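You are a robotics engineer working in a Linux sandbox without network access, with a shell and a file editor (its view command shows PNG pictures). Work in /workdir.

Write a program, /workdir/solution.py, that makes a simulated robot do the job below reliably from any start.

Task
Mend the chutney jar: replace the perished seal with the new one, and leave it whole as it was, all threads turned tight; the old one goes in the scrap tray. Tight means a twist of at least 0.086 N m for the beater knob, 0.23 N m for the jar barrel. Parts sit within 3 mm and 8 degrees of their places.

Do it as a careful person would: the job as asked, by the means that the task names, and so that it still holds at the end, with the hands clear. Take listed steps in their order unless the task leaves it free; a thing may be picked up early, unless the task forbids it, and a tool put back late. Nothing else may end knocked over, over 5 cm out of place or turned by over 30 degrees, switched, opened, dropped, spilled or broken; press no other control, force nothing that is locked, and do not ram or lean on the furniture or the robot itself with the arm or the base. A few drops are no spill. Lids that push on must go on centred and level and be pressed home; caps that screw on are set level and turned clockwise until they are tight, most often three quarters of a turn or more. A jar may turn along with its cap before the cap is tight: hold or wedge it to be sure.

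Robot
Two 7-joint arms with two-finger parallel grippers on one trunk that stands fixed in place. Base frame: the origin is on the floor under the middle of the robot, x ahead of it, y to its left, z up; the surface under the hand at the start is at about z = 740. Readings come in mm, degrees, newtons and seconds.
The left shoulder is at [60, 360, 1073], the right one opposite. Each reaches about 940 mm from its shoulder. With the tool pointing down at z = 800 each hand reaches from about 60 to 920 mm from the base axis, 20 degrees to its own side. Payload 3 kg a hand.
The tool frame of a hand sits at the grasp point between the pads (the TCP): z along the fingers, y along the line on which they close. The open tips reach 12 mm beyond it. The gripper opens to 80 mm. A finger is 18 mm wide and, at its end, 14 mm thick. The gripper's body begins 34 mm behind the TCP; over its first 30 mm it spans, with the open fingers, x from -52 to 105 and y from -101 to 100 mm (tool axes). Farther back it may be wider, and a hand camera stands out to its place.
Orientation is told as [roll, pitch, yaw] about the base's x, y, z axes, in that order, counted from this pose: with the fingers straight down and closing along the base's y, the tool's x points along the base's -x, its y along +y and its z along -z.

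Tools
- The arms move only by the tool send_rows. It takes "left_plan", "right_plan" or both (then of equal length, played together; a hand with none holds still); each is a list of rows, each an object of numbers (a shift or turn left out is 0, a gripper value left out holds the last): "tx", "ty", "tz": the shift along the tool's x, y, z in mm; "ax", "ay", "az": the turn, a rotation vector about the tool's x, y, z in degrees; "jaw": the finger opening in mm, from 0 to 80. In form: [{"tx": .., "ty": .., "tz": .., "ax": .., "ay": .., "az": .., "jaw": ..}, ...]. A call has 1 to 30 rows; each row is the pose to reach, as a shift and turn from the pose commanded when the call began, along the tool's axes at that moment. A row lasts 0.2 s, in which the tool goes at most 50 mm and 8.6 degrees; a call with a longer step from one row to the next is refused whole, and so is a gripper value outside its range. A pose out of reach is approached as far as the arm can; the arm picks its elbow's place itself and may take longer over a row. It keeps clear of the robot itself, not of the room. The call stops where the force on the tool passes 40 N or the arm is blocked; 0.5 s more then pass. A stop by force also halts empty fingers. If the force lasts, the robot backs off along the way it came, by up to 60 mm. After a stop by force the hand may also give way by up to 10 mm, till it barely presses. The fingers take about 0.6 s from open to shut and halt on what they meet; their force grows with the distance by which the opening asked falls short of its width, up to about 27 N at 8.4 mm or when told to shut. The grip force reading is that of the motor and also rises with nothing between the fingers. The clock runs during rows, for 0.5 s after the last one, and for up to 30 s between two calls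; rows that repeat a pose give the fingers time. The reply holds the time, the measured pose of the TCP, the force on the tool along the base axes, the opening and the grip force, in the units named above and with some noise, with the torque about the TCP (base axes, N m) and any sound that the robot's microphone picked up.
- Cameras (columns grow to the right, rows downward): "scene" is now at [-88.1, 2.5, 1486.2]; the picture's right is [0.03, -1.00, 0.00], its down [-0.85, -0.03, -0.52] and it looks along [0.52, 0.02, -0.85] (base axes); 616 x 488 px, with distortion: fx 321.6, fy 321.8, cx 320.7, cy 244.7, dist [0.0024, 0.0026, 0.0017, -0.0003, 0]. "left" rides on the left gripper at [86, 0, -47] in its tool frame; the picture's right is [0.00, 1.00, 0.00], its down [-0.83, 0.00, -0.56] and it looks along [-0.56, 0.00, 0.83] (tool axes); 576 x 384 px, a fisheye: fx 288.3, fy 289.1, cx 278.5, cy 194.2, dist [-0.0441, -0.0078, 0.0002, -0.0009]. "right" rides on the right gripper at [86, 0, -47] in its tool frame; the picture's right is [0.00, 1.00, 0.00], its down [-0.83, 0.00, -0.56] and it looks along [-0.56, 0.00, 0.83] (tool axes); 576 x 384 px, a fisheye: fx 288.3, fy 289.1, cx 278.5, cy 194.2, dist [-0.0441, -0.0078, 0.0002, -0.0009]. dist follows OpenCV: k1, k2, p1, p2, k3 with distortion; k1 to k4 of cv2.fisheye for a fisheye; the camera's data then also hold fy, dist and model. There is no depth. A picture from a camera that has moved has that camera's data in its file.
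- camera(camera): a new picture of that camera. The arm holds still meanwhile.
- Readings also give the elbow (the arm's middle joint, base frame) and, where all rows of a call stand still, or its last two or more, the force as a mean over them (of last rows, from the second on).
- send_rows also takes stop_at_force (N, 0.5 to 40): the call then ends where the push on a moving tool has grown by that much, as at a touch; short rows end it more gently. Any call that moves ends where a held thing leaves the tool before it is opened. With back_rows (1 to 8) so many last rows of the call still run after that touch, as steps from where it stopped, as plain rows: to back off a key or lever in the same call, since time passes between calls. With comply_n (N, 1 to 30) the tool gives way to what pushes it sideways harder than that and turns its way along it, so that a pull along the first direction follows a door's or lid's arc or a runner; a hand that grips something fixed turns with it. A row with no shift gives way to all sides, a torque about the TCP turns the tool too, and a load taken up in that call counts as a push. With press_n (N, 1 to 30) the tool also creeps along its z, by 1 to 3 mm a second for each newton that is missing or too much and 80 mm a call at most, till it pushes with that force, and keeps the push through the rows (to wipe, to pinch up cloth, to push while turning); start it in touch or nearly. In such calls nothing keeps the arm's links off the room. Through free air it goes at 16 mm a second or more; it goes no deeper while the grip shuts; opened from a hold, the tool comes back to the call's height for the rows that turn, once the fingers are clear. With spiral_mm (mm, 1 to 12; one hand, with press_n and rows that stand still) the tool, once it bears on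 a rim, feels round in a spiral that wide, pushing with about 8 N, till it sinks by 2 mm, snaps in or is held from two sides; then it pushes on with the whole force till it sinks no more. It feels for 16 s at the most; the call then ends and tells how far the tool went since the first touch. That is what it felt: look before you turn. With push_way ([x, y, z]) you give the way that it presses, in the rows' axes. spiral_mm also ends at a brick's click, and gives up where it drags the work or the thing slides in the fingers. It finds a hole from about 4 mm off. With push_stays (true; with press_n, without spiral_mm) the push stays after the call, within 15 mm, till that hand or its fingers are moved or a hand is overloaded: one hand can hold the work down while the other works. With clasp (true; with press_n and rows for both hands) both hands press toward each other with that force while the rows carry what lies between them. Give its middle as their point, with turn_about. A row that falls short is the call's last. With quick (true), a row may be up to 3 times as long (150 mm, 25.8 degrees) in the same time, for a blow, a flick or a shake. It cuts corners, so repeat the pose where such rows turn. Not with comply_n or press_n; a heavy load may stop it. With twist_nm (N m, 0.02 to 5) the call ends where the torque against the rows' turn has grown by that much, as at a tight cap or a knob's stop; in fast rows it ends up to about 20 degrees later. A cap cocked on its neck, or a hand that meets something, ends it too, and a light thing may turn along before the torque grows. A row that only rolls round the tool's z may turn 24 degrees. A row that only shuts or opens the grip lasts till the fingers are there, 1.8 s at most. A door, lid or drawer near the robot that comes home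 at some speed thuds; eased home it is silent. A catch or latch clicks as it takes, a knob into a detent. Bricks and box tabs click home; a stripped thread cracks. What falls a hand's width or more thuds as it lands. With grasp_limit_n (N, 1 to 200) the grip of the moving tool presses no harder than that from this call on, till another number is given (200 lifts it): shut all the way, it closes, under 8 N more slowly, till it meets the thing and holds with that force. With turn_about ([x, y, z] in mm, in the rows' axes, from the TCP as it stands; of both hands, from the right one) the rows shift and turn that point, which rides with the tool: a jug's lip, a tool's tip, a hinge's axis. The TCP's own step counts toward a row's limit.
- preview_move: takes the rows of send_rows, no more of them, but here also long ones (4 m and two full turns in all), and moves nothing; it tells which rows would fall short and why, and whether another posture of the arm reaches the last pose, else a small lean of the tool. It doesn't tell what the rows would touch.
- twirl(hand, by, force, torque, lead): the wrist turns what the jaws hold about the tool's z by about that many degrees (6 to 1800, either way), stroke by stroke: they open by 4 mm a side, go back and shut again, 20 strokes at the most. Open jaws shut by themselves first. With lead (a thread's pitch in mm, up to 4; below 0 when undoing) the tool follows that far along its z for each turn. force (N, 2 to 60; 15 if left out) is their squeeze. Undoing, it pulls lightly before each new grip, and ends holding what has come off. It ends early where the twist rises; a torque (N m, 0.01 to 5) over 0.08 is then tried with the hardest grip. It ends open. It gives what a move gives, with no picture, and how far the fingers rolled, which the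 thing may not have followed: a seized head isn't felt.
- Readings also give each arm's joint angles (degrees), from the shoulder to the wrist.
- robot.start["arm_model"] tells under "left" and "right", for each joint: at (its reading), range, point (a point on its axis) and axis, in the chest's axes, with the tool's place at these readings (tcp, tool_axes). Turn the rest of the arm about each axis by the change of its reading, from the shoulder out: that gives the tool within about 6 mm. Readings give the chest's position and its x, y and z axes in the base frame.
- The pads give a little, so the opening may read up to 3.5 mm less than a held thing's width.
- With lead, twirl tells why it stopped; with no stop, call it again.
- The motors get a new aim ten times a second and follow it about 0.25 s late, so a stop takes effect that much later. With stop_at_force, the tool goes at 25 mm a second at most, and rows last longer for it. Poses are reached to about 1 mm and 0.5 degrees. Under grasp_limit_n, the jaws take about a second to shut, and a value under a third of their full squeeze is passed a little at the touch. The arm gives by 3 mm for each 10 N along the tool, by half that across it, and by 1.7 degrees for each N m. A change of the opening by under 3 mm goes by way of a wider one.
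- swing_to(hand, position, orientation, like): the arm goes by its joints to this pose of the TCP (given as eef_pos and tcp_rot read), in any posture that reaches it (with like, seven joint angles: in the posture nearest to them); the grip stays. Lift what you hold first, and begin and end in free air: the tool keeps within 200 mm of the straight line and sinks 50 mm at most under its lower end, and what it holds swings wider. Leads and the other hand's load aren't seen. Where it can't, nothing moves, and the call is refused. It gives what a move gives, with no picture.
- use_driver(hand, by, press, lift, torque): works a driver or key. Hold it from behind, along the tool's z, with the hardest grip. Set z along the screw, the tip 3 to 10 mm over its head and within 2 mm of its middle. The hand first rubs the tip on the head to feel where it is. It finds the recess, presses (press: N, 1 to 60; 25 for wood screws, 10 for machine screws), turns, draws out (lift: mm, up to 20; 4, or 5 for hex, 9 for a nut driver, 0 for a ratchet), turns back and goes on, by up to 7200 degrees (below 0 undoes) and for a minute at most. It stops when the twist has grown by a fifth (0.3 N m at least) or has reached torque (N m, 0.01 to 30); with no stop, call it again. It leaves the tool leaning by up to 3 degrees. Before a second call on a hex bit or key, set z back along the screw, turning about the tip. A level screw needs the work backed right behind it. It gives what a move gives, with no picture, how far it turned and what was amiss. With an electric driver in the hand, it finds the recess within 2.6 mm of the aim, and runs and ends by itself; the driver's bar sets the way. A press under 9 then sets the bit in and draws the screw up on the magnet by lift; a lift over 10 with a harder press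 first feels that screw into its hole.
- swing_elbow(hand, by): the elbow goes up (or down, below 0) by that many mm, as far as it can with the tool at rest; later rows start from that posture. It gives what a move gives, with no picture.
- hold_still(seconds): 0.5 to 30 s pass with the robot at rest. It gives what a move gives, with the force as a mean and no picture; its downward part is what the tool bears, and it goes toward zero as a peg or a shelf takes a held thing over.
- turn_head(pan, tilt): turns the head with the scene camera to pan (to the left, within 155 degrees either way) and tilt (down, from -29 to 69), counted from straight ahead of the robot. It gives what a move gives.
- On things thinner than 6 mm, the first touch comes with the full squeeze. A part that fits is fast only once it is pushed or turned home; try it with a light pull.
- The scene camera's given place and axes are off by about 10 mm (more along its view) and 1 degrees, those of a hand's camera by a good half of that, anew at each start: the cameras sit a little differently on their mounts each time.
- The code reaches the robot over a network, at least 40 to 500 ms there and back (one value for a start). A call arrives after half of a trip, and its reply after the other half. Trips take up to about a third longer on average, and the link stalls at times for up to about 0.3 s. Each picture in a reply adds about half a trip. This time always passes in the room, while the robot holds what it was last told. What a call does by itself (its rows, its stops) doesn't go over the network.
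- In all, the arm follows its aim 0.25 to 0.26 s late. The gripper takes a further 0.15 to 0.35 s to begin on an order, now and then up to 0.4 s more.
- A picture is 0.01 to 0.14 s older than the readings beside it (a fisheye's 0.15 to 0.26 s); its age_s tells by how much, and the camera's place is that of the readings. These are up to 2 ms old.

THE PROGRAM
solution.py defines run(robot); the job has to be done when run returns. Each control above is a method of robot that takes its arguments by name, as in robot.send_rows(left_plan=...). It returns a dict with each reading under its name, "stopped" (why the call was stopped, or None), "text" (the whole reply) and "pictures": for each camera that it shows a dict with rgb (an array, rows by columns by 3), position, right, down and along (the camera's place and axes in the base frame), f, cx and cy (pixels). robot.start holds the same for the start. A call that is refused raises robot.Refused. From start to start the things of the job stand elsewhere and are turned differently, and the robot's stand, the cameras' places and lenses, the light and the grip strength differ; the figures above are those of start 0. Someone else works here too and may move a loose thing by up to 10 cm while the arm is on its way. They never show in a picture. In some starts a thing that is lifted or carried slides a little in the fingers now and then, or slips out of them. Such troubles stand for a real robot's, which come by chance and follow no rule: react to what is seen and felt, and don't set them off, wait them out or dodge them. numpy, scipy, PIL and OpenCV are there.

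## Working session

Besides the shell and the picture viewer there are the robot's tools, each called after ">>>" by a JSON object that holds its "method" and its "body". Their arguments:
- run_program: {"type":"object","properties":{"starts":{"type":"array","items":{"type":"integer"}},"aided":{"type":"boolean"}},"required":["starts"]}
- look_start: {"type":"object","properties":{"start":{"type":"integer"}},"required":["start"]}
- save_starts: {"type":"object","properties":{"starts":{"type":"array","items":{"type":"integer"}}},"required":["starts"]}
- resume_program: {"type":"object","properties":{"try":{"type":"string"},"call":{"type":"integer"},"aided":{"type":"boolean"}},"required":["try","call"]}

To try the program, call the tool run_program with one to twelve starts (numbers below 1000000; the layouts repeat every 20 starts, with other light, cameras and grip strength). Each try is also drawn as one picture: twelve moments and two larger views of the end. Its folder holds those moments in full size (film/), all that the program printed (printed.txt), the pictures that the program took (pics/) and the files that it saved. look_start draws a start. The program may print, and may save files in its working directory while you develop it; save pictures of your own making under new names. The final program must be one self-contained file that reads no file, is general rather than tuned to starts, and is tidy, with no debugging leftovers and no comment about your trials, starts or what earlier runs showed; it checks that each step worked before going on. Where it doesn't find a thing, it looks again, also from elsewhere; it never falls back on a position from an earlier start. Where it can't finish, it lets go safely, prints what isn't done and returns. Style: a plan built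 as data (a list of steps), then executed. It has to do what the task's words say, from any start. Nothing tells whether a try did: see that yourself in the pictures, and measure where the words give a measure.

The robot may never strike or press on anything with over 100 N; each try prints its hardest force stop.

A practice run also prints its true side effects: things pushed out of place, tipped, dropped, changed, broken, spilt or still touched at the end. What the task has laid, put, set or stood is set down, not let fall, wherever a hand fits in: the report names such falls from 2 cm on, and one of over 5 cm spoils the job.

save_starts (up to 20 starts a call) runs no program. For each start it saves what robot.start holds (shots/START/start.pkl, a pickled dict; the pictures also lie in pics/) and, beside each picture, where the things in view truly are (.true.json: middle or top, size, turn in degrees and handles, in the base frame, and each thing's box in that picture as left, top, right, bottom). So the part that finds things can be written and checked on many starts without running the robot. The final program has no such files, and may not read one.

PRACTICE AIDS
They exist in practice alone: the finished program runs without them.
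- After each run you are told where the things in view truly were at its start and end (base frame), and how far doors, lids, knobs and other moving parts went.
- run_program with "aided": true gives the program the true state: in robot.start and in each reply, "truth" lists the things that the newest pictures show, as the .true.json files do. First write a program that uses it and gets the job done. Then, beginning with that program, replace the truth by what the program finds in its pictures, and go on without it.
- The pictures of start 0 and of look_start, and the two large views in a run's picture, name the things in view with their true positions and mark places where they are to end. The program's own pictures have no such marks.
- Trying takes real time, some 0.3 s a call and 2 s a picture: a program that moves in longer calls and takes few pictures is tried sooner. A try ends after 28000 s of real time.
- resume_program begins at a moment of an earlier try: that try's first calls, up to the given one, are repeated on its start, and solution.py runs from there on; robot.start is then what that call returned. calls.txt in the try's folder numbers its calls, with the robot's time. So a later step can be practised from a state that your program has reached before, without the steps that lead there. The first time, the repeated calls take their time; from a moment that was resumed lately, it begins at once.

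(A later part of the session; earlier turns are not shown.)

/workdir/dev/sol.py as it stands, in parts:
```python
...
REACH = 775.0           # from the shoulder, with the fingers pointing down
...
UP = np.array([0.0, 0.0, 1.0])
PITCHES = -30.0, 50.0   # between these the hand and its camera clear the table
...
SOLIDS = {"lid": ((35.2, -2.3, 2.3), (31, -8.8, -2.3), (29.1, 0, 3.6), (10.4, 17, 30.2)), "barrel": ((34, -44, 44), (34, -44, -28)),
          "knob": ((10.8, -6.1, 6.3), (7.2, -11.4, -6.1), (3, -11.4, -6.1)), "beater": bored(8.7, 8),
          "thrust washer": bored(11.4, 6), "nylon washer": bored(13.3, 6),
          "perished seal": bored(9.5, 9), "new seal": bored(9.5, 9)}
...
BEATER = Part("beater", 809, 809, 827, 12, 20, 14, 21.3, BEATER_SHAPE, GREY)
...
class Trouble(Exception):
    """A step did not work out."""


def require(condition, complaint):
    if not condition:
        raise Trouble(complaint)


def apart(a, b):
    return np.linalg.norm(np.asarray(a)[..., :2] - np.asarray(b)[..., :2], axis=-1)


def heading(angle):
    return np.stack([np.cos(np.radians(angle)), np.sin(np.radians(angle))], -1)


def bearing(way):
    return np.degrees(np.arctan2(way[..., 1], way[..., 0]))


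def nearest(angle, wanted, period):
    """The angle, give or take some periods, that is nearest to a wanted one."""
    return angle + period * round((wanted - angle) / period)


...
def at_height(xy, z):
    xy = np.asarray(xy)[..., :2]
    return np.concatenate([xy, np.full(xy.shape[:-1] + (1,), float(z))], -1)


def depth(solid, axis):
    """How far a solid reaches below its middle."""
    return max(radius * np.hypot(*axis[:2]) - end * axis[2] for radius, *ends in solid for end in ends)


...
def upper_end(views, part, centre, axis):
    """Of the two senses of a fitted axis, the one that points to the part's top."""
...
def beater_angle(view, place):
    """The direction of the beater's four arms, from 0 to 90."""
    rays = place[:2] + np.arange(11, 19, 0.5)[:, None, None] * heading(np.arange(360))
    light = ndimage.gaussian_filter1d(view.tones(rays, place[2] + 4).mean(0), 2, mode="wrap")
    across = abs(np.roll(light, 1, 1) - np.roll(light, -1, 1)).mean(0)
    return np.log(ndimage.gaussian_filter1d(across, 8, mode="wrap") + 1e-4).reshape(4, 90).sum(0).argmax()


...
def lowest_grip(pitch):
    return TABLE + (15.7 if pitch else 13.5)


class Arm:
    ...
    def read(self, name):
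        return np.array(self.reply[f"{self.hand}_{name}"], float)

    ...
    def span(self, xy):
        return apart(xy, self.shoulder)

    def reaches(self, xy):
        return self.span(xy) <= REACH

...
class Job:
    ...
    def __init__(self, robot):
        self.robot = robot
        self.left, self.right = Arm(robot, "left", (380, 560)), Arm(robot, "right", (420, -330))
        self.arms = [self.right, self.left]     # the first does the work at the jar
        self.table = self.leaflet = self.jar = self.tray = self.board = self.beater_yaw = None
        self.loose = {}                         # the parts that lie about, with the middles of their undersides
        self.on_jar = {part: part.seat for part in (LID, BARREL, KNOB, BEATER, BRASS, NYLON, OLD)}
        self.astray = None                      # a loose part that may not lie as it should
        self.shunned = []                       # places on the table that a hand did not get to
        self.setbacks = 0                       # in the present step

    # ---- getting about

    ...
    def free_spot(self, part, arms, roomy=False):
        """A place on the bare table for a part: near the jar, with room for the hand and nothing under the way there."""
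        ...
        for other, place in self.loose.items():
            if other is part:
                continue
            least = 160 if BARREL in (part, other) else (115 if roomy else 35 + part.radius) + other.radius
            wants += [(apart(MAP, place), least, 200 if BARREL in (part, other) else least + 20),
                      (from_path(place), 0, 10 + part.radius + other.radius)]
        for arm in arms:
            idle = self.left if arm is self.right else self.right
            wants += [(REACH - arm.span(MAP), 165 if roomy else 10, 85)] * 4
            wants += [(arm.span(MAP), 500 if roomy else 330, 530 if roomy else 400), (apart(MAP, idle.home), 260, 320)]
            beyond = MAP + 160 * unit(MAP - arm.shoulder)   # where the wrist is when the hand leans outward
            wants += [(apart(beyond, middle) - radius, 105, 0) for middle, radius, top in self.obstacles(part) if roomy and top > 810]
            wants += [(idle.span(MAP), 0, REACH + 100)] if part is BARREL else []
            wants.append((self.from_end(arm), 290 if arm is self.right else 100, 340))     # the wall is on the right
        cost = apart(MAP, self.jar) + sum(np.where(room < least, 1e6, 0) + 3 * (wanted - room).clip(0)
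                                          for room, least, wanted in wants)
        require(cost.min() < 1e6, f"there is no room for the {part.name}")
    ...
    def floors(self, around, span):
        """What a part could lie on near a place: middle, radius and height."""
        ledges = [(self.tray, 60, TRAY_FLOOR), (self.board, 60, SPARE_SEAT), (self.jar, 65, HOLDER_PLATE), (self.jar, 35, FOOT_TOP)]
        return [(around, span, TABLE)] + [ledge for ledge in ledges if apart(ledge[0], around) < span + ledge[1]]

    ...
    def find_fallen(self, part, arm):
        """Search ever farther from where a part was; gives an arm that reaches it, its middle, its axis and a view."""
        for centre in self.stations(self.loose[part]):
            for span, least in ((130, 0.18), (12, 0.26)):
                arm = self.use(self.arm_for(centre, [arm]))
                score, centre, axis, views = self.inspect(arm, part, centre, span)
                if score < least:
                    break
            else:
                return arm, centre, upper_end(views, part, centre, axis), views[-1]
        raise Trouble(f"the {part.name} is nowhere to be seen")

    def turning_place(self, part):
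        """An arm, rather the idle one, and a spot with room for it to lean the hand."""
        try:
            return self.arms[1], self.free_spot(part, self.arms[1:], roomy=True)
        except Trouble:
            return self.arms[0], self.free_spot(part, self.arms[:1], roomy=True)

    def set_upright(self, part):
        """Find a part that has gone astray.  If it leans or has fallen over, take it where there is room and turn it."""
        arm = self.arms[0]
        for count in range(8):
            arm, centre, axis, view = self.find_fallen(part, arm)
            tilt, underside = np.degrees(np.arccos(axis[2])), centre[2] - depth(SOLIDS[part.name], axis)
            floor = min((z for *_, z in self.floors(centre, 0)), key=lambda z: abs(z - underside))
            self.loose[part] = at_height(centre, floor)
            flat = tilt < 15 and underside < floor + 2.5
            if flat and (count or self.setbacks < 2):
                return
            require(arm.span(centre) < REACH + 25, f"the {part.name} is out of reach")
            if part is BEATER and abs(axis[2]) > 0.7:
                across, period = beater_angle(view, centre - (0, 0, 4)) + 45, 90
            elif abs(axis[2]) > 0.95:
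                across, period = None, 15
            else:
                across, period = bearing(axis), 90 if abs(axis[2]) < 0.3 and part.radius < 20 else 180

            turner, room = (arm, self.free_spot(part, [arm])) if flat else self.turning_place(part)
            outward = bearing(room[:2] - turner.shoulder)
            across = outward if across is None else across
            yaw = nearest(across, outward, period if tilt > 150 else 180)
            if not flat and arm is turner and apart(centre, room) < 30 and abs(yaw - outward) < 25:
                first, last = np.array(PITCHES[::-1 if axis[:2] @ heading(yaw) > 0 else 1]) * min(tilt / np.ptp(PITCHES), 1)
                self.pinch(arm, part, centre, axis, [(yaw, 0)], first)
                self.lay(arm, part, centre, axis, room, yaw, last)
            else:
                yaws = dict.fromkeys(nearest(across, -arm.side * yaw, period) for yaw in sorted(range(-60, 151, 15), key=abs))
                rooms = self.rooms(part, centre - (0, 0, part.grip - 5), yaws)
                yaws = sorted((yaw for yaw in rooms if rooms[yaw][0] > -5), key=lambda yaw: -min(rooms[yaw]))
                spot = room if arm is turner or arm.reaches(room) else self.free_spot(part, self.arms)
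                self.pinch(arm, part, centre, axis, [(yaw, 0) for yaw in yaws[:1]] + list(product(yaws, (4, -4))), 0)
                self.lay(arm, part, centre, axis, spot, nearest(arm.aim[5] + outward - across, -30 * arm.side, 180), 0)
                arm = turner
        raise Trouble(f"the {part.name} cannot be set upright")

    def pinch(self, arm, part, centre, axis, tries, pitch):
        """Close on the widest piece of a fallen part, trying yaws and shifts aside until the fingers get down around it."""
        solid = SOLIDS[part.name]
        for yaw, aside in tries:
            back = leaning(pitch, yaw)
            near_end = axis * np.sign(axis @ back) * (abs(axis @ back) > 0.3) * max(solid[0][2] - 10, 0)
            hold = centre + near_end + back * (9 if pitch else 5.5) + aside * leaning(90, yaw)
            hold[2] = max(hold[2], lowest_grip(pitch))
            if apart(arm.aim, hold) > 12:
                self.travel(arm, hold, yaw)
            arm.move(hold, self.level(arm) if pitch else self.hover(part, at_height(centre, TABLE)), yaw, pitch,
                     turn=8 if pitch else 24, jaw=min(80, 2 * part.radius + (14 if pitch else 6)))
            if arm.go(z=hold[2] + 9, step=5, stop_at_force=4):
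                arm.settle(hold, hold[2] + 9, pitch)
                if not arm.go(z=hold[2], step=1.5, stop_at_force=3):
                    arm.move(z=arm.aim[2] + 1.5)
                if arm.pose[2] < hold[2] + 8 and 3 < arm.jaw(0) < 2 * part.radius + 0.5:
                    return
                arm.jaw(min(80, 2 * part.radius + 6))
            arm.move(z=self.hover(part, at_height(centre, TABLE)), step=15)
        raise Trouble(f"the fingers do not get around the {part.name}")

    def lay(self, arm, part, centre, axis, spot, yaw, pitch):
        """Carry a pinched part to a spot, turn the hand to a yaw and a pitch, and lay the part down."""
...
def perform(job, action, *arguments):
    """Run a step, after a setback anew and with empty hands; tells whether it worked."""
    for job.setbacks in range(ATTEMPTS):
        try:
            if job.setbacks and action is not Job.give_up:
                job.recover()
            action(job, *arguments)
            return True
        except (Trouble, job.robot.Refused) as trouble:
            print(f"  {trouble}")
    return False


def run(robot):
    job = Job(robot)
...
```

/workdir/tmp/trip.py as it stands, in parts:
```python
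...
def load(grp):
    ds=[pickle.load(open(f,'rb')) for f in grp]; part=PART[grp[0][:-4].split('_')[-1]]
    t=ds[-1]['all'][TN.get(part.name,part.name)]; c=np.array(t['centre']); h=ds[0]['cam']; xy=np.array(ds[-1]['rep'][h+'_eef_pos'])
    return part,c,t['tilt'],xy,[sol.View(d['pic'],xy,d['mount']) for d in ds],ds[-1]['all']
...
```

```bash
cd /workdir; ls runs | tail -4; cat lt; cat lg; ./lt 038 16 170 | head -70; cat tmp/park3.py
```

```text
038_start19
038_start5
038_start8
038_start9
#!/bin/bash
grep -E "STOP|REACH|>>>  |INSPECT|TOPPLED|leant|REFUSED|Error" /workdir/runs/$1_start$2/log.txt | grep -v "stop_: 2.5" | sed 's/ t [0-9.]* p / /; s/ Tz -\?0.0[0-9]*//; s/the force on the tool passed.*), *//; s/the [a-z]* hand did not get through: stopped in//; s/ j \[[^]]*\]//; s/ e \[[^]]*\]//; s/ F \[[^]]*\]//; s/  */ /g; s/INSPECT//' | cut -c1-${3:-130}
#!/bin/bash
# lg run start range
sed -n $3p /workdir/runs/$1_start$2/log.txt | grep -v TRUTH | sed 's/ t [0-9.]* p / /; s/ e \[[-0-9,]*\]//; s/ j \[[-0-9,]*\]//; s/ Tz -\?0.0[0-9]*//' | cut -c1-${4:-140}
 TOPPLED beater from [591. 54.] jar [599. -2.] -> [574.0, 96.0, 746.0] 0
>>> DROP bea
  beater 130 score 0.61 [574. 96. 744.] tilt 179 to 39 true [574. 96. 746.] 0
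  beater 12 score 0.54 [574. 96. 744.] tilt 1 to -175 true [574. 96. 746.] 0
249 r {stop_: 5} [573.9,96.1,765.9] r [-0.4,0.0,-9.9] w 53.9 0.0 STOP row 20 
>>> the fingers missed the beater
  beater 130 score 0.58 [574. 97. 745.] tilt 13 to -123 true [574. 96. 746.] 0
  beater 12 score 0.54 [574. 96. 744.] tilt 179 to 114 true [574. 96. 746.] 0
>>> the fingers do not get around the beater
  beater 130 score 0.57 [575. 96. 745.] tilt 169 to 19 true [574. 96. 746.] 0
  beater 12 score 0.52 [574. 96. 744.] tilt 1 to 145 true [574. 96. 746.] 0
>>> the fingers do not get around the beater
  beater 130 score 0.57 [575. 96. 745.] tilt 168 to 18 true [574. 96. 746.] 0
  beater 12 score 0.53 [574. 96. 744.] tilt 2 to -63 true [574. 96. 746.] 0
>>> the fingers do not get around the beater
  beater 130 score 0.59 [575. 96. 745.] tilt 13 to -155 true [574. 96. 746.] 0
  beater 12 score 0.54 [574. 96. 744.] tilt 0 to -156 true [574. 96. 746.] 0
>>> the fingers do not get around the beater
  beater 130 score 0.57 [575. 96. 745.] tilt 167 to 12 true [574. 96. 746.] 0
  beater 12 score 0.51 [574. 96. 744.] tilt 0 to -55 true [574. 96. 746.] 0
>>> the fingers do not get around the beater
import sys; sys.path.insert(0,'/workdir/dev')
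import pickle,glob,json,numpy as np,cv2
from sol import *
import sol
class R: pass
tiles=[]
for n in range(20):
    st=pickle.load(open(f'/workdir/shots/{n}/start.pkl','rb')); r=R(); r.start=st
    f=sorted(glob.glob(f'/workdir/runs/0*_start{n}/003_.pkl'))
    pic=pickle.load(open(f[-1],'rb'))['pic'] if f else st['pictures']['scene']
    if pic['rgb'].shape[1]!=616: pic=st['pictures']['scene']; f=[]
    j=Job(r); v=View(pic,(640,0)); j.table,top=map_table(v); jar,tray,board=map_things(v,top)
    if jar is None or tray is None or board is None: print(n,'unseen'); continue
    j.leaflet=map_leaflet(v,top&~j.table,jar,tray,board)
    j.jar,j.tray,j.board=jar,at_height(tray,TRAY_FLOOR),board
    if j.right.span(jar)>max(750,j.left.span(jar)): j.arms=[j.left,j.right]
    j.loose[NEW]=at_height(board,SPARE_SEAT); a=j.arms[0]; out=[]; OUT=[]
    img=np.zeros(MAP.shape[:2]+(3,),np.uint8); img[j.table]=90; img[j.leaflet]=255; img[(a.span(MAP)<REACH)&j.table]=130
    def draw(p,r,c): cv2.circle(img,tuple(int(x) for x in ((p[:2]-MAP[0,0])/MAP_STEP)[::-1]),int(r/MAP_STEP),c,-1)
    draw(jar,64,(255,100,0)); draw(tray,55,(0,0,255)); draw(board,50,(0,160,200))
    for p in (LID,BARREL,KNOB,BEATER,BRASS,NYLON,OLD,NEW):
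        j.on_jar.pop(p,None); users={a}
        if p in (LID,BARREL,NYLON):
            res=[]
            for t in j.arms[::-1]:
                try: s=j.free_spot(p,[t],True); res.append(f'{t.hand[0]}{s[:2].astype(int)}'.replace(' ',',').replace(',,',',')); 
                except Trouble: res.append('-')
            OUT.append(p.name[:3]+':'+'/'.join(res))
        if p is OLD:
            if a.reaches(tray): continue
            users=set(j.arms)
        if p is NEW:
            j.loose.pop(OLD,None)
            if any(x.reaches(board) and x.reaches(jar) for x in j.arms): continue
            users=set(j.arms); del j.loose[NEW]
        try: s=j.free_spot(p,users)
        except Trouble as e: out.append(str(e)); continue
        j.loose[p]=s; draw(s,p.radius,{LID:(255,200,0),BARREL:(255,0,255),OLD:(0,0,0),NEW:(0,100,255)}.get(p,(0,255,0)))
        out.append(f'{p.name[:3]} {apart(s,jar):.0f}'+(f'/{apart(s,j.loose[BARREL]):.0f}' if BARREL in j.loose and p is not BARREL else ''))
    out=OUT+[o for o in out if 'room' in o]+['new yaw',str(j.free_yaw(j.left,NEW,at_height(board,756)))]
    print(n,a.hand[0],' '.join(out))
    t=cv2.resize(img[::-1,::-1],None,fx=0.75,fy=0.75); t=np.ascontiguousarray(t); cv2.putText(t,str(n),(5,20),0,0.6,(255,255,255)); tiles.append(t)
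while len(tiles)%5: tiles.append(tiles[0]*0)
cv2.imwrite('/workdir/tmp/park.png',np.vstack([np.hstack(tiles[i:i+5]) for i in range(0,len(tiles),5)]))
```

```bash
cd /workdir; grep -n "TOPPLED" runs/038_start16/log.txt; grep -n "^249" runs/038_start16/log.txt; n=$(grep -n "^249" runs/038_start16/log.txt | cut -d: -f1); sed -n "$((n-12)),$((n+3))p" runs/038_start16/log.txt | cut -c1-220; ls runs/038_start16 | head -50 | tr '\n' ' '
```

```text
231:   TOPPLED beater from [591.  54.] jar [599.  -2.] -> [574.0, 96.0, 746.0] 0
282:249  r {stop_: 5} t 401.3 p [573.9,96.1,765.9] r [-0.4,0.0,-9.9] F [0.3,0.4,1.0] Tz -0.02 w 53.9 0.0 e [314,-207,1210] STOP row 20  j [26,51,18,91,-21,42,64]
240 camera right near_beater
   INSPECT beater 12 score 0.54 [574.  96. 744.] tilt 1 to -175 true [574.  96. 746.] 0
241  r  t 388.4 p [570.4,96.2,854.9] r [0.2,0.1,130.1] F [-1.0,-1.1,0.3] Tz 0.0 w 79.8 0.1 e [331,-274,1230] j [6,50,44,93,-40,55,-66]
242  r  t 390.2 p [572.4,96.0,855.3] r [-0.1,0.1,-0.4] F [-0.5,-0.8,0.1] Tz 0.04 w 79.8 0.0 e [296,-231,1259] j [22,42,23,94,-21,49,54]
243  r  t 391.4 p [573.5,96.3,855.7] r [-0.1,0.4,-60.2] F [-0.1,-0.1,-0.4] Tz -0.01 w 79.8 0.1 e [276,-208,1266] j [31,40,12,94,-10,47,107]
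244  r  t 393.2 p [573.2,95.4,808.4] r [-0.1,0.3,-59.7] F [0.0,0.4,-0.3] Tz -0.01 w 79.8 0.1 e [288,-201,1242] j [32,44,11,94,-11,43,107]
245 camera right beater
   search 8 [574.17  95.83 740.  ] 0.8
   FOUND beater [574.17  95.83 740.  ]
246  r  t 394.3 p [575.8,95.2,856.4] r [-0.2,-0.1,-59.8] F [0.6,0.6,-0.3] Tz -0.02 w 79.8 0.0 e [276,-206,1264] j [32,40,11,94,-10,48,107]
247  r  t 395.5 p [574.0,96.5,855.4] r [-0.3,0.1,-9.5] F [0.7,0.1,0.4] Tz 0.01 w 79.8 0.1 e [291,-226,1257] j [24,42,21,93,-19,49,62]
248  r  t 396.7 p [574.0,96.8,855.7] r [-0.3,0.0,-9.9] F [0.6,0.1,-0.4] Tz 0.06 w 53.9 0.0 e [291,-226,1257] j [24,42,21,93,-19,49,62]
249  r {stop_: 5} t 401.3 p [573.9,96.1,765.9] r [-0.4,0.0,-9.9] F [0.3,0.4,1.0] Tz -0.02 w 53.9 0.0 e [314,-207,1210] STOP row 20  j [26,51,18,91,-21,42,64]
>>>   the fingers missed the beater
      TRUTH jar holder[598,-3,754]y-106t0 jar foot[594,-1,790]y-106t0 new seal[544,301,760]y-67t0 jar barrel[748,-307,784]y72t0 tney jar lid[464,180,759]y175t0 scrap tray[570,-265,751]y-95t0 spares board[544,301,751]y-67
250  r  t 402.1 p [573.9,96.3,766.0] r [-0.3,0.0,-9.9] F [0.0,0.6,-0.3] Tz 0.02 w 53.9 0.1 e [314,-207,1210] j [26,51,18,91,-21,42,64]
003_.pkl 005_.pkl 007_.pkl 009_.pkl 011_.pkl 013_.pkl 017_.pkl 019_.pkl 021_.pkl 023_.pkl 025_.pkl 030_jar.pkl 057_jar.pkl 097_jar.pkl 187_jar.pkl 204_slip.pkl 227_far_beater.pkl 229_far_beater.pkl 231_far_beater.pkl 236_near_beater.pkl 238_near_beater.pkl 240_near_beater.pkl 245_beater.pkl 274_far_beater.pkl 276_far_beater.pkl 278_far_beater.pkl 280_near_beater.pkl 282_near_beater.pkl 284_near_beater.pkl 310_far_beater.pkl 312_far_beater.pkl 314_far_beater.pkl 316_near_beater.pkl 318_near_beater.pkl 320_near_beater.pkl 345_far_beater.pkl 347_far_beater.pkl 349_far_beater.pkl 351_near_beater.pkl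 353_near_beater.pkl 355_near_beater.pkl 380_far_beater.pkl 382_far_beater.pkl 384_far_beater.pkl 386_near_beater.pkl 388_near_beater.pkl 390_near_beater.pkl 417_far_beater.pkl 419_far_beater.pkl 421_far_beater.pkl 
```

```bash
cd /workdir; cp dev/sol.py dev/sol_v6c.py; python - <<'E'
import re
p='dev/sol.py'; s=open(p).read()
def rep(a,b):
    global s
    assert s.count(a)==1,(s.count(a),a)
    s=s.replace(a,b)
rep("165 if roomy else 10, 85)","195 if roomy else 10, 85)")
open(p,'w').write(s)
E
python tmp/park3.py; ./lt 038 13 200 | head -30
```

```text
0 r lid:l[548,472]/r[,580,-256] bar:l[548,472]/r[,612,-344] nyl:l[548,472]/- new yaw 0
1 r lid:l[476,,8]/- bar:l[588,596]/- nyl:l[588,592]/- new yaw 0
2 r lid:l[560,152]/r[,576,-360] bar:l[572,352]/r[,576,-360] nyl:l[540,192]/- new yaw 0
3 r lid:l[544,120]/r[,560,-412] bar:l[576,372]/r[,560,-412] nyl:l[588,332]/- new yaw 0
4 r lid:l[600,152]/r[,576,-332] bar:l[584,452]/r[,576,-332] nyl:l[564,204]/- new yaw 0
5 r lid:l[580,496]/r[476,40] bar:l[580,496]/- nyl:l[572,492]/- new yaw 0
6 r lid:l[560,136]/r[,576,-224] bar:l[588,404]/r[,596,-404] nyl:l[604,404]/- new yaw 0
7 l lid:r[,552,-108]/l[548,52] bar:r[,572,-248]/l[584,492] nyl:r[,548,-164]/l[560,652] new yaw 0
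8 r lid:l[456,-48]/r[,524,-104] bar:l[536,592]/- nyl:l[544,576]/- new yaw 0
9 r lid:l[544,492]/- bar:l[544,492]/r[,520,-148] nyl:l[544,492]/- new yaw 0
10 r lid:l[540,200]/r[,536,-152] bar:l[536,528]/- nyl:l[544,492]/- new yaw 0
11 r lid:l[556,156]/r[,572,-224] bar:l[584,300]/r[,564,-424] nyl:l[572,288]/- new yaw 0
12 l lid:r[,576,-236]/l[560,440] bar:r[,628,-260]/l[572,496] nyl:r[,576,-236]/- new yaw 0
13 r lid:l[504,596]/- bar:l[504,596]/- nyl:l[504,596]/- new yaw 0
14 r lid:l[400,-28]/r[424,72] bar:l[608,544]/r[420,68] nyl:l[616,512]/- new yaw 0
15 r lid:l[624,488]/- bar:l[624,488]/- nyl:l[632,436]/- new yaw 0
16 r lid:l[416,-68]/r[440,72] bar:l[616,468]/r[412,-4] nyl:l[600,464]/- new yaw 0
17 l lid:r[,528,-108]/l[524,20] bar:r[,552,-260]/l[528,544] nyl:r[500,-92]/l[528,652] new yaw 0
18 r lid:l[564,140]/- bar:l[580,468]/- nyl:l[584,424]/- new yaw 0
19 r lid:l[616,520]/- bar:l[616,520]/- nyl:l[624,492]/- new yaw 0
 TOPPLED knob from [ 623. -124.] jar [410. 96.] -> [709.0, -64.0, 749.0] 180
>>> DROP kno
  knob 130 score 0.91 [709. -62. 746.] tilt 178 to 35 true [709. -64. 749.] 180
  knob 12 score 0.69 [709. -64. 747.] tilt 178 to 179 true [709. -64. 749.] 180
  knob 130 score 0.79 [585. 47. 748.] tilt 175 to -28 true [585. 47. 749.] 180
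  knob 12 score 0.75 [585. 47. 747.] tilt 176 to -54 true [585. 47. 749.] 180
235 l {stop_: 4} [589.6,44.1,856.9] r [-0.3,49.9,-30.9] w 35.5 0.2 REACH
>>> the fingers do not get around the knob
239 l [587.9,44.8,813.4] r [-0.3,49.9,-31.0] w 79.9 0.0 REACH
  knob 130 score 0.86 [585. 47. 747.] tilt 177 to 78 true [585. 47. 749.] 180
  knob 12 score 0.72 [585. 47. 747.] tilt 176 to 48 true [585. 47. 749.] 180
  knob 130 score 0.82 [584. 47. 748.] tilt 178 to -48 true [584. 48. 749.] 180
  knob 12 score 0.71 [584. 47. 747.] tilt 178 to -52 true [584. 48. 749.] 180
297 l {stop_: 4} [588.5,44.7,818.7] r [-0.1,50.0,-30.9] w 35.7 0.0 REACH
>>> the fingers do not get around the knob
301 l [587.7,44.5,813.2] r [0.0,49.9,-30.9] w 80.0 0.0 REACH
  knob 130 score 0.81 [583. 47. 747.] tilt 179 to -149 true [584. 48. 749.] 180
  knob 12 score 0.71 [583. 48. 747.] tilt 176 to 88 true [584. 48. 749.] 180
  knob 130 score 0.79 [584. 48. 748.] tilt 177 to -48 true [584. 49. 749.] 180
  knob 12 score 0.73 [584. 48. 747.] tilt 177 to -38 true [584. 49. 749.] 180
358 l {stop_: 4} [587.6,45.7,803.5] r [-0.3,50.0,-31.1] w 36.6 0.1 REACH
>>> the fingers do not get around the knob
362 l [588.5,45.7,812.3] r [0.2,49.9,-30.7] w 80.2 0.2 REACH
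  knob 130 score 0.90 [584. 48. 747.] tilt 179 to 37 true [584. 49. 749.] 180
  knob 12 score 0.67 [584. 49. 747.] tilt 178 to 84 true [584. 49. 749.] 180
  knob 130 score 0.73 [586. 49. 747.] tilt 178 to 21 true [585. 49. 749.] 180
  knob 12 score 0.71 [586. 49. 747.] tilt 177 to -40 true [585. 49. 749.] 180
419 l {stop_: 4} [589.3,45.3,823.1] r [-0.1,49.9,-30.8] w 35.8 0.0 REACH
>>> the fingers do not get around the knob
423 l [589.2,45.3,812.8] r [-0.1,49.8,-30.8] w 79.9 0.0 REACH
```

```bash
cd /workdir; python - <<'E'
import pickle,numpy as np
np.set_printoptions(precision=1,suppress=True)
st=pickle.load(open('shots/0/start.pkl','rb'))
m=st['arm_model']['left']
print(type(m), m.keys() if hasattr(m,'keys') else '')
for k,v in m.items():
    if isinstance(v,list) and isinstance(v[0],dict):
        for j in v: print(j)
    else: print(k,v)
E
cat ik.py | head -60; grep -E "^(23[3-9]|29[5-9]) " runs/038_start13/log.txt | cut -c1-200
```

```text
<class 'dict'> dict_keys(['at', 'range', 'point', 'axis', 'slides', 'tcp', 'tool_axes'])
at [14.4, 7.54, 3.94, 108.49, -0.58, 63.99, 18.55]
range [[-164.0, 164.0], [-99.0, 99.0], [-164.0, 164.0], [6.0, 174.0], [-164.0, 164.0], [-33.0, 179.0], [-209.0, 119.0]]
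point [[60.0, 360.0, 0.0], [60.0, 360.0, 0.0], [100.2, 349.7, 313.3], [177.8, 323.9, 302.5], [539.5, 203.4, 208.2], [539.5, 203.4, 208.2], [623.0, 175.4, 101.2]]
axis [[0.0, 0.0, -1.0], [0.2486, 0.9686, 0.0], [-0.1272, 0.0326, -0.9913], [0.3139, 0.9494, -0.009], [-0.852, 0.2859, 0.4386], [0.3181, 0.948, 0.0], [0.0001, 0.0, 1.0]]
slides [False, False, False, False, False, False, False]
tcp [623.0, 175.4, 1.2]
tool_axes [[-1.0, 0.0, 0.0001], [0.0, 1.0, 0.0], [-0.0001, 0.0, -1.0]]
import numpy as np,pickle
from scipy.spatial.transform import Rotation as Rot
from scipy.optimize import least_squares
st=pickle.load(open('shots/0/start.pkl','rb'))
def fk(h,q):
    m=st['arm_model'][h]; R=np.eye(3); t=np.zeros(3); pts=[]
    for a,p,u,v in zip(m['at'],m['point'],m['axis'],q):
        p=np.array(p); pts.append(R@p+t)
        Q=Rot.from_rotvec(np.array(u)/np.linalg.norm(u)*np.radians(v-a)).as_matrix()
        t=t+R@(p-Q@p); R=R@Q
    c=np.array([0,0,1073.])
    return R@np.array(m['tcp'])+t+c, R@np.array(m['tool_axes']).T, np.array(pts)+c
def side(phi,al,up):
    phi,al=np.radians([phi,al])
    z=np.array([np.cos(phi)*np.cos(al),np.sin(phi)*np.cos(al),-np.sin(al)])
    y=np.array([-np.sin(phi),np.cos(phi),0])*(-1 if up else 1)
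    return np.column_stack([np.cross(y,z),y,z])
def ik(h,p,R,q0):
    rg=np.array(st['arm_model'][h]['range']); mid=rg.mean(1); half=(rg[:,1]-rg[:,0])/2
    def f(q):
        a,B,pts=fk(h,q)
        return np.r_[a-p,Rot.from_matrix(B@R.T).as_rotvec(degrees=True)*3,((q-mid)/half)**3*2,max(0,1050-pts[3][2])*0.02]
    r=least_squares(f,np.clip(q0,rg[:,0]+1,rg[:,1]-1),bounds=(rg[:,0],rg[:,1]))
    a,B,pts=fk(h,r.x)
    return r.x,np.linalg.norm(r.fun[:6]),np.min(half-abs(r.x-mid)),pts
if __name__=='__main__':
    np.set_printoptions(suppress=True,precision=0,linewidth=200)
    h='right'
    for up in (0,1):
      for phi in (60,75,90,105):
        for J in [(412,97),(465,-62),(762,-71),(701,121),(600,0)]:
            R=side(phi,12,up); p=np.array([*J,810 if up else 850])-R[:,2]*10
            best=None
            for q0 in ([0,30,0,110,-90,60,0],[0,30,0,110,90,60,0],[0,30,0,110,-90,60,-150],[0,30,0,110,90,60,-150],[0,30,0,110,-90,60,100],[0,30,0,110,90,60,100]):
                r=ik(h,p,R,np.array(q0,float))
                if r[1]<1 and (best is None or r[2]>best[2]): best=r
            print(up,phi,J,None if best is None else (best[0],round(best[2]),best[3][3],best[3][5],best[3][6]))
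233 camera left near_knob
234  l  t 436.4 p [589.6,44.2,856.9] r [-0.4,50.0,-31.0] F [-0.9,0.5,-0.3] Tz -0.01 w 35.5 0.1 e [337,192,1086] j [32,74,-5,32,4,124,-1]
235  l {stop_: 4} t 437.1 p [589.6,44.1,856.9] r [-0.3,49.9,-30.9] F [0.7,-0.1,0.5] Tz -0.03 w 35.5 0.2 e [341,191,1084] j [32,73,-5,33,4,124,-1] REACH
236  l  t 438.5 p [587.9,44.9,813.2] r [-0.4,49.9,-31.0] F [-0.3,-0.5,-0.4] Tz -0.03 w 35.5 0.1 e [339,192,1057] j [31,78,-1,30,1,122,0]
237  r  t 439.9 p [419.9,-330.0,1079.8] r [0.0,-0.1,-0.2] F [-0.2,0.0,-0.1] Tz -0.02 w 43.9 0.1 e [-50,-363,1382] j [3,-34,2,150,1,64,4]
238  l  t 441.6 p [587.9,44.8,813.4] r [-0.3,49.9,-31.0] F [-1.0,0.0,0.4] Tz -0.05 w 79.9 0.0 e [340,195,1058] j [31,78,-1,30,1,121,0]
239  l  t 442.4 p [587.9,44.8,813.4] r [-0.3,49.9,-31.0] F [0.1,-0.5,0.0] Tz 0.01 w 79.9 0.0 e [340,195,1058] j [31,78,-1,30,1,121,0] REACH
295 camera left near_knob
296  l  t 591.0 p [589.8,43.9,855.8] r [-0.1,49.8,-30.8] F [-0.3,-0.5,-0.3] Tz -0.01 w 35.7 0.0 e [344,200,1078] j [24,75,22,31,-18,125,6]
297  l {stop_: 4} t 593.4 p [588.5,44.7,818.7] r [-0.1,50.0,-30.9] F [-0.8,-0.1,-0.2] Tz 0.03 w 35.7 0.0 e [341,195,1052] j [27,80,13,28,-11,124,3] REACH
298  l  t 594.1 p [587.7,44.8,812.1] r [0.0,49.9,-30.9] F [1.4,0.0,0.0] Tz 0.0 w 35.7 0.1 e [343,195,1054] j [27,79,13,29,-11,122,3]
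299  r  t 595.7 p [419.7,-330.3,1079.9] r [0.0,-0.1,0.0] F [0.2,0.1,-0.8] Tz 0.02 w 44.2 0.0 e [-49,-364,1382] j [3,-34,2,150,1,64,4]
```

```bash
cd /workdir; python - <<'E'
p='dev/sol.py'; s=open(p).read()
def rep(a,b):
    global s
    assert s.count(a)==1,(s.count(a),a)
    s=s.replace(a,b)
rep('''    """A step did not work out."""
''','''    """A step did not work out."""


class Hopeless(Trouble):
    """Trouble that another attempt would not mend."""
''')
rep('''        self.setbacks = 0                       # in the present step
''','''        self.setbacks = 0                       # in the present step
        self.vain_searches = 0                  # of the whole table
''')
rep('''                return arm, centre, upper_end(views, part, centre, axis), views[-1]
        raise Trouble(f"the {part.name} is nowhere to be seen")
''','''                return arm, centre, upper_end(views, part, centre, axis), views[-1]
        self.vain_searches += 1
        raise (Trouble if self.vain_searches < 2 else Hopeless)(f"the {part.name} is nowhere to be seen")
''')
rep('''            print(f"  {trouble}")
    return False
''','''            print(f"  {trouble}")
            if isinstance(trouble, Hopeless):
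                break
    return False
''')
a=s.index('    def set_upright(self, part):'); b=s.index('    def pinch(self')
s=s[:a]+'''    def set_upright(self, part):
        """Find a part that has gone astray.  If it leans or has fallen over, take it where there is room and turn it."""
        arm = self.arms[0]
        for count in range(8):
            arm, centre, axis, view = self.find_fallen(part, arm)
            tilt, underside = np.degrees(np.arccos(axis[2])), centre[2] - depth(SOLIDS[part.name], axis)
            floor = min((z for *_, z in self.floors(centre, 0)), key=lambda z: abs(z - underside))
            self.loose[part] = at_height(centre, floor)
            flat = tilt < 15 and underside < floor + 2.5
            if flat and (count or self.setbacks < 2):
                return
            require(arm.span(centre) < REACH + 25, f"the {part.name} is out of reach")
            turner, room = (arm, self.free_spot(part, [arm])) if flat else self.turning_place(part)
            outward = bearing(room[:2] - turner.shoulder)

            # The fingers meet the part squarely at the yaw across, and again after every period.
            if part is BEATER and abs(axis[2]) > 0.7:
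                across, period = beater_angle(view, centre - 4 * UP) + 45, 90
            elif abs(axis[2]) > 0.95:
                across, period = outward, 30
            else:
                across, period = bearing(axis), 90 if abs(axis[2]) < 0.3 and part.radius < 20 else 180

            yaw = nearest(across, outward, period if tilt > 150 else 180)
            if not flat and arm is turner and apart(centre, room) < 30 and abs(yaw - outward) < 25:
                pitches = np.array(PITCHES) * min(tilt / np.ptp(PITCHES), 1)
                first, last = pitches[::-1] if axis[:2] @ heading(yaw) > 0 else pitches
                self.shunned.append(room)
                self.pinch(arm, part, centre, axis, [yaw], first)
                self.shunned.pop()
                self.lay(arm, part, centre, axis, room, yaw, last)
            else:
                spot = room if arm.reaches(room) else self.free_spot(part, self.arms)
                self.pinch(arm, part, centre, axis, self.pinching_yaws(arm, part, centre, across, period), 0)
                turned = nearest(arm.aim[5] + outward - across, -30 * arm.side, 180)
                self.lay(arm, part, centre, axis, spot, turned, 0)
                arm = turner
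        raise Trouble(f"the {part.name} cannot be set upright")

    def pinching_yaws(self, arm, part, centre, across, period):
        """Yaws at which to take a fallen part, the best first: with room for the hand, and meeting it squarely."""
        askew = {across + turn: turn % period > 0 for turn in range(-360, 390, 30)
                 if -60 <= -arm.side * (across + turn) <= 180}
        rooms = self.rooms(part, at_height(centre, max(centre[2] + 5, lowest_grip(0)) - part.grip), askew)
        return sorted(askew, key=lambda yaw: 20 * askew[yaw] - min(rooms[yaw]) + abs(yaw) / 100)

'''+s[b:]
rep('''    def pinch(self, arm, part, centre, axis, tries, pitch):
        """Close on the widest piece of a fallen part, trying yaws and shifts aside until the fingers get down around it."""
        solid = SOLIDS[part.name]
        for yaw, aside in tries:
''','''    def pinch(self, arm, part, centre, axis, yaws, pitch):
        """Close on the widest piece of a fallen part, trying yaws and shifts until the fingers get down around it."""
        solid = SOLIDS[part.name]
        for yaw, aside in [(yaws[0], 0)] + ([] if pitch else list(product(yaws, (4, -4)))):
''')
open(p,'w').write(s)
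E
awk 'length>120{print FILENAME": "FNR": "length}' dev/sol.py | wc -l; awk 'length>120{print FNR": "$0}' dev/sol.py
```

```text
21
63: SOLIDS = {"lid": ((35.2, -2.3, 2.3), (31, -8.8, -2.3), (29.1, 0, 3.6), (10.4, 17, 30.2)), "barrel": ((34, -44, 44), (34, -44, -28)),
138:     return [radius * heading(angle + 30 * ring) for ring, radius in enumerate(radii) for angle in (0, 180, 60, 240, 120, 300)]
161:         points += [(0, side, z) for side in (-radius, radius) for z in low + (np.arange(count) + 0.5) * (high - low) / count]
327:         return rising * np.copysign(1, (tones(centre + 10 * rising, 1.2) - tones(centre + 10 * rising, 5.2)).mean() + 0.3)
334:     """The best fit of a part that lies any way up on one of the floors (middle, radius, height), away from taken places."""
342:         places.append(grid[(ndimage.uniform_filter(busy, int(2 * solid[0][0] / step)) > 0.2) & (apart(grid, middle) <= radius)
529:                 row = dict(zip(("tx", "ty", "tz", "ax", "ay", "az"), map(float, [*(pose - self.aim)[:3] @ axes, *turn])))
596:         self.reply = self.robot.swing_to(hand=self.hand, position=pose[:3].tolist(), orientation=pose[3:].tolist(), like=like)
666:                   (self.jar, 20 if BEATER in self.on_jar else 10, 835), (self.tray, 60, TRAY_RIM), (self.board, 55, 762)]
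668:         things += [(place, part.radius, place[2] + part.height) for part, place in self.loose.items() if part is not but]
681:                     fingers = min(fingers, np.hypot(max(abs(x) - 9, 0), max(abs(y) - opening(part) / 2 - 18, 0)) - radius)
705:         """A place on the bare table for a part: near the jar, with room for the hand and nothing under the way there."""
731:             wants += [(apart(beyond, middle) - radius, 105, 0) for middle, radius, top in self.obstacles(part) if roomy and top > 810]
784:         place, view = self.find(arm, "jar", lambda view, guess, span: trusted(view.search(shape, guess, span), shape, span),
791:         ledges = [(self.tray, 60, TRAY_FLOOR), (self.board, 60, SPARE_SEAT), (self.jar, 65, HOLDER_PLATE), (self.jar, 35, FOOT_TOP)]
809:                 hits += [search(view, at_height(middle, z), radius) for middle, radius, z in self.floors(guess, span) if z != guess[2]]
858:         require(rest - 5 < arm.pose[2] < place[2] + part.height + FINGER_TIP + 1, f"the {part.name} cannot be set down here")
1016:         self.table, self.leaflet = (ndimage.shift(mask, shift / MAP_STEP, order=0) for mask in (self.table, self.leaflet))
1165:         places = MAP[(gap(self.table) < 60) & (gap(self.leaflet) > 50) & (self.left.reaches(MAP) | self.right.reaches(MAP))
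1182:         return *(sight_fallen(views, part, self.floors(xy, span), self.taken(part)) if views else (0, None, None)), views
1205:         """Find a part that has gone astray.  If it leans or has fallen over, take it where there is room and turn it."""
```

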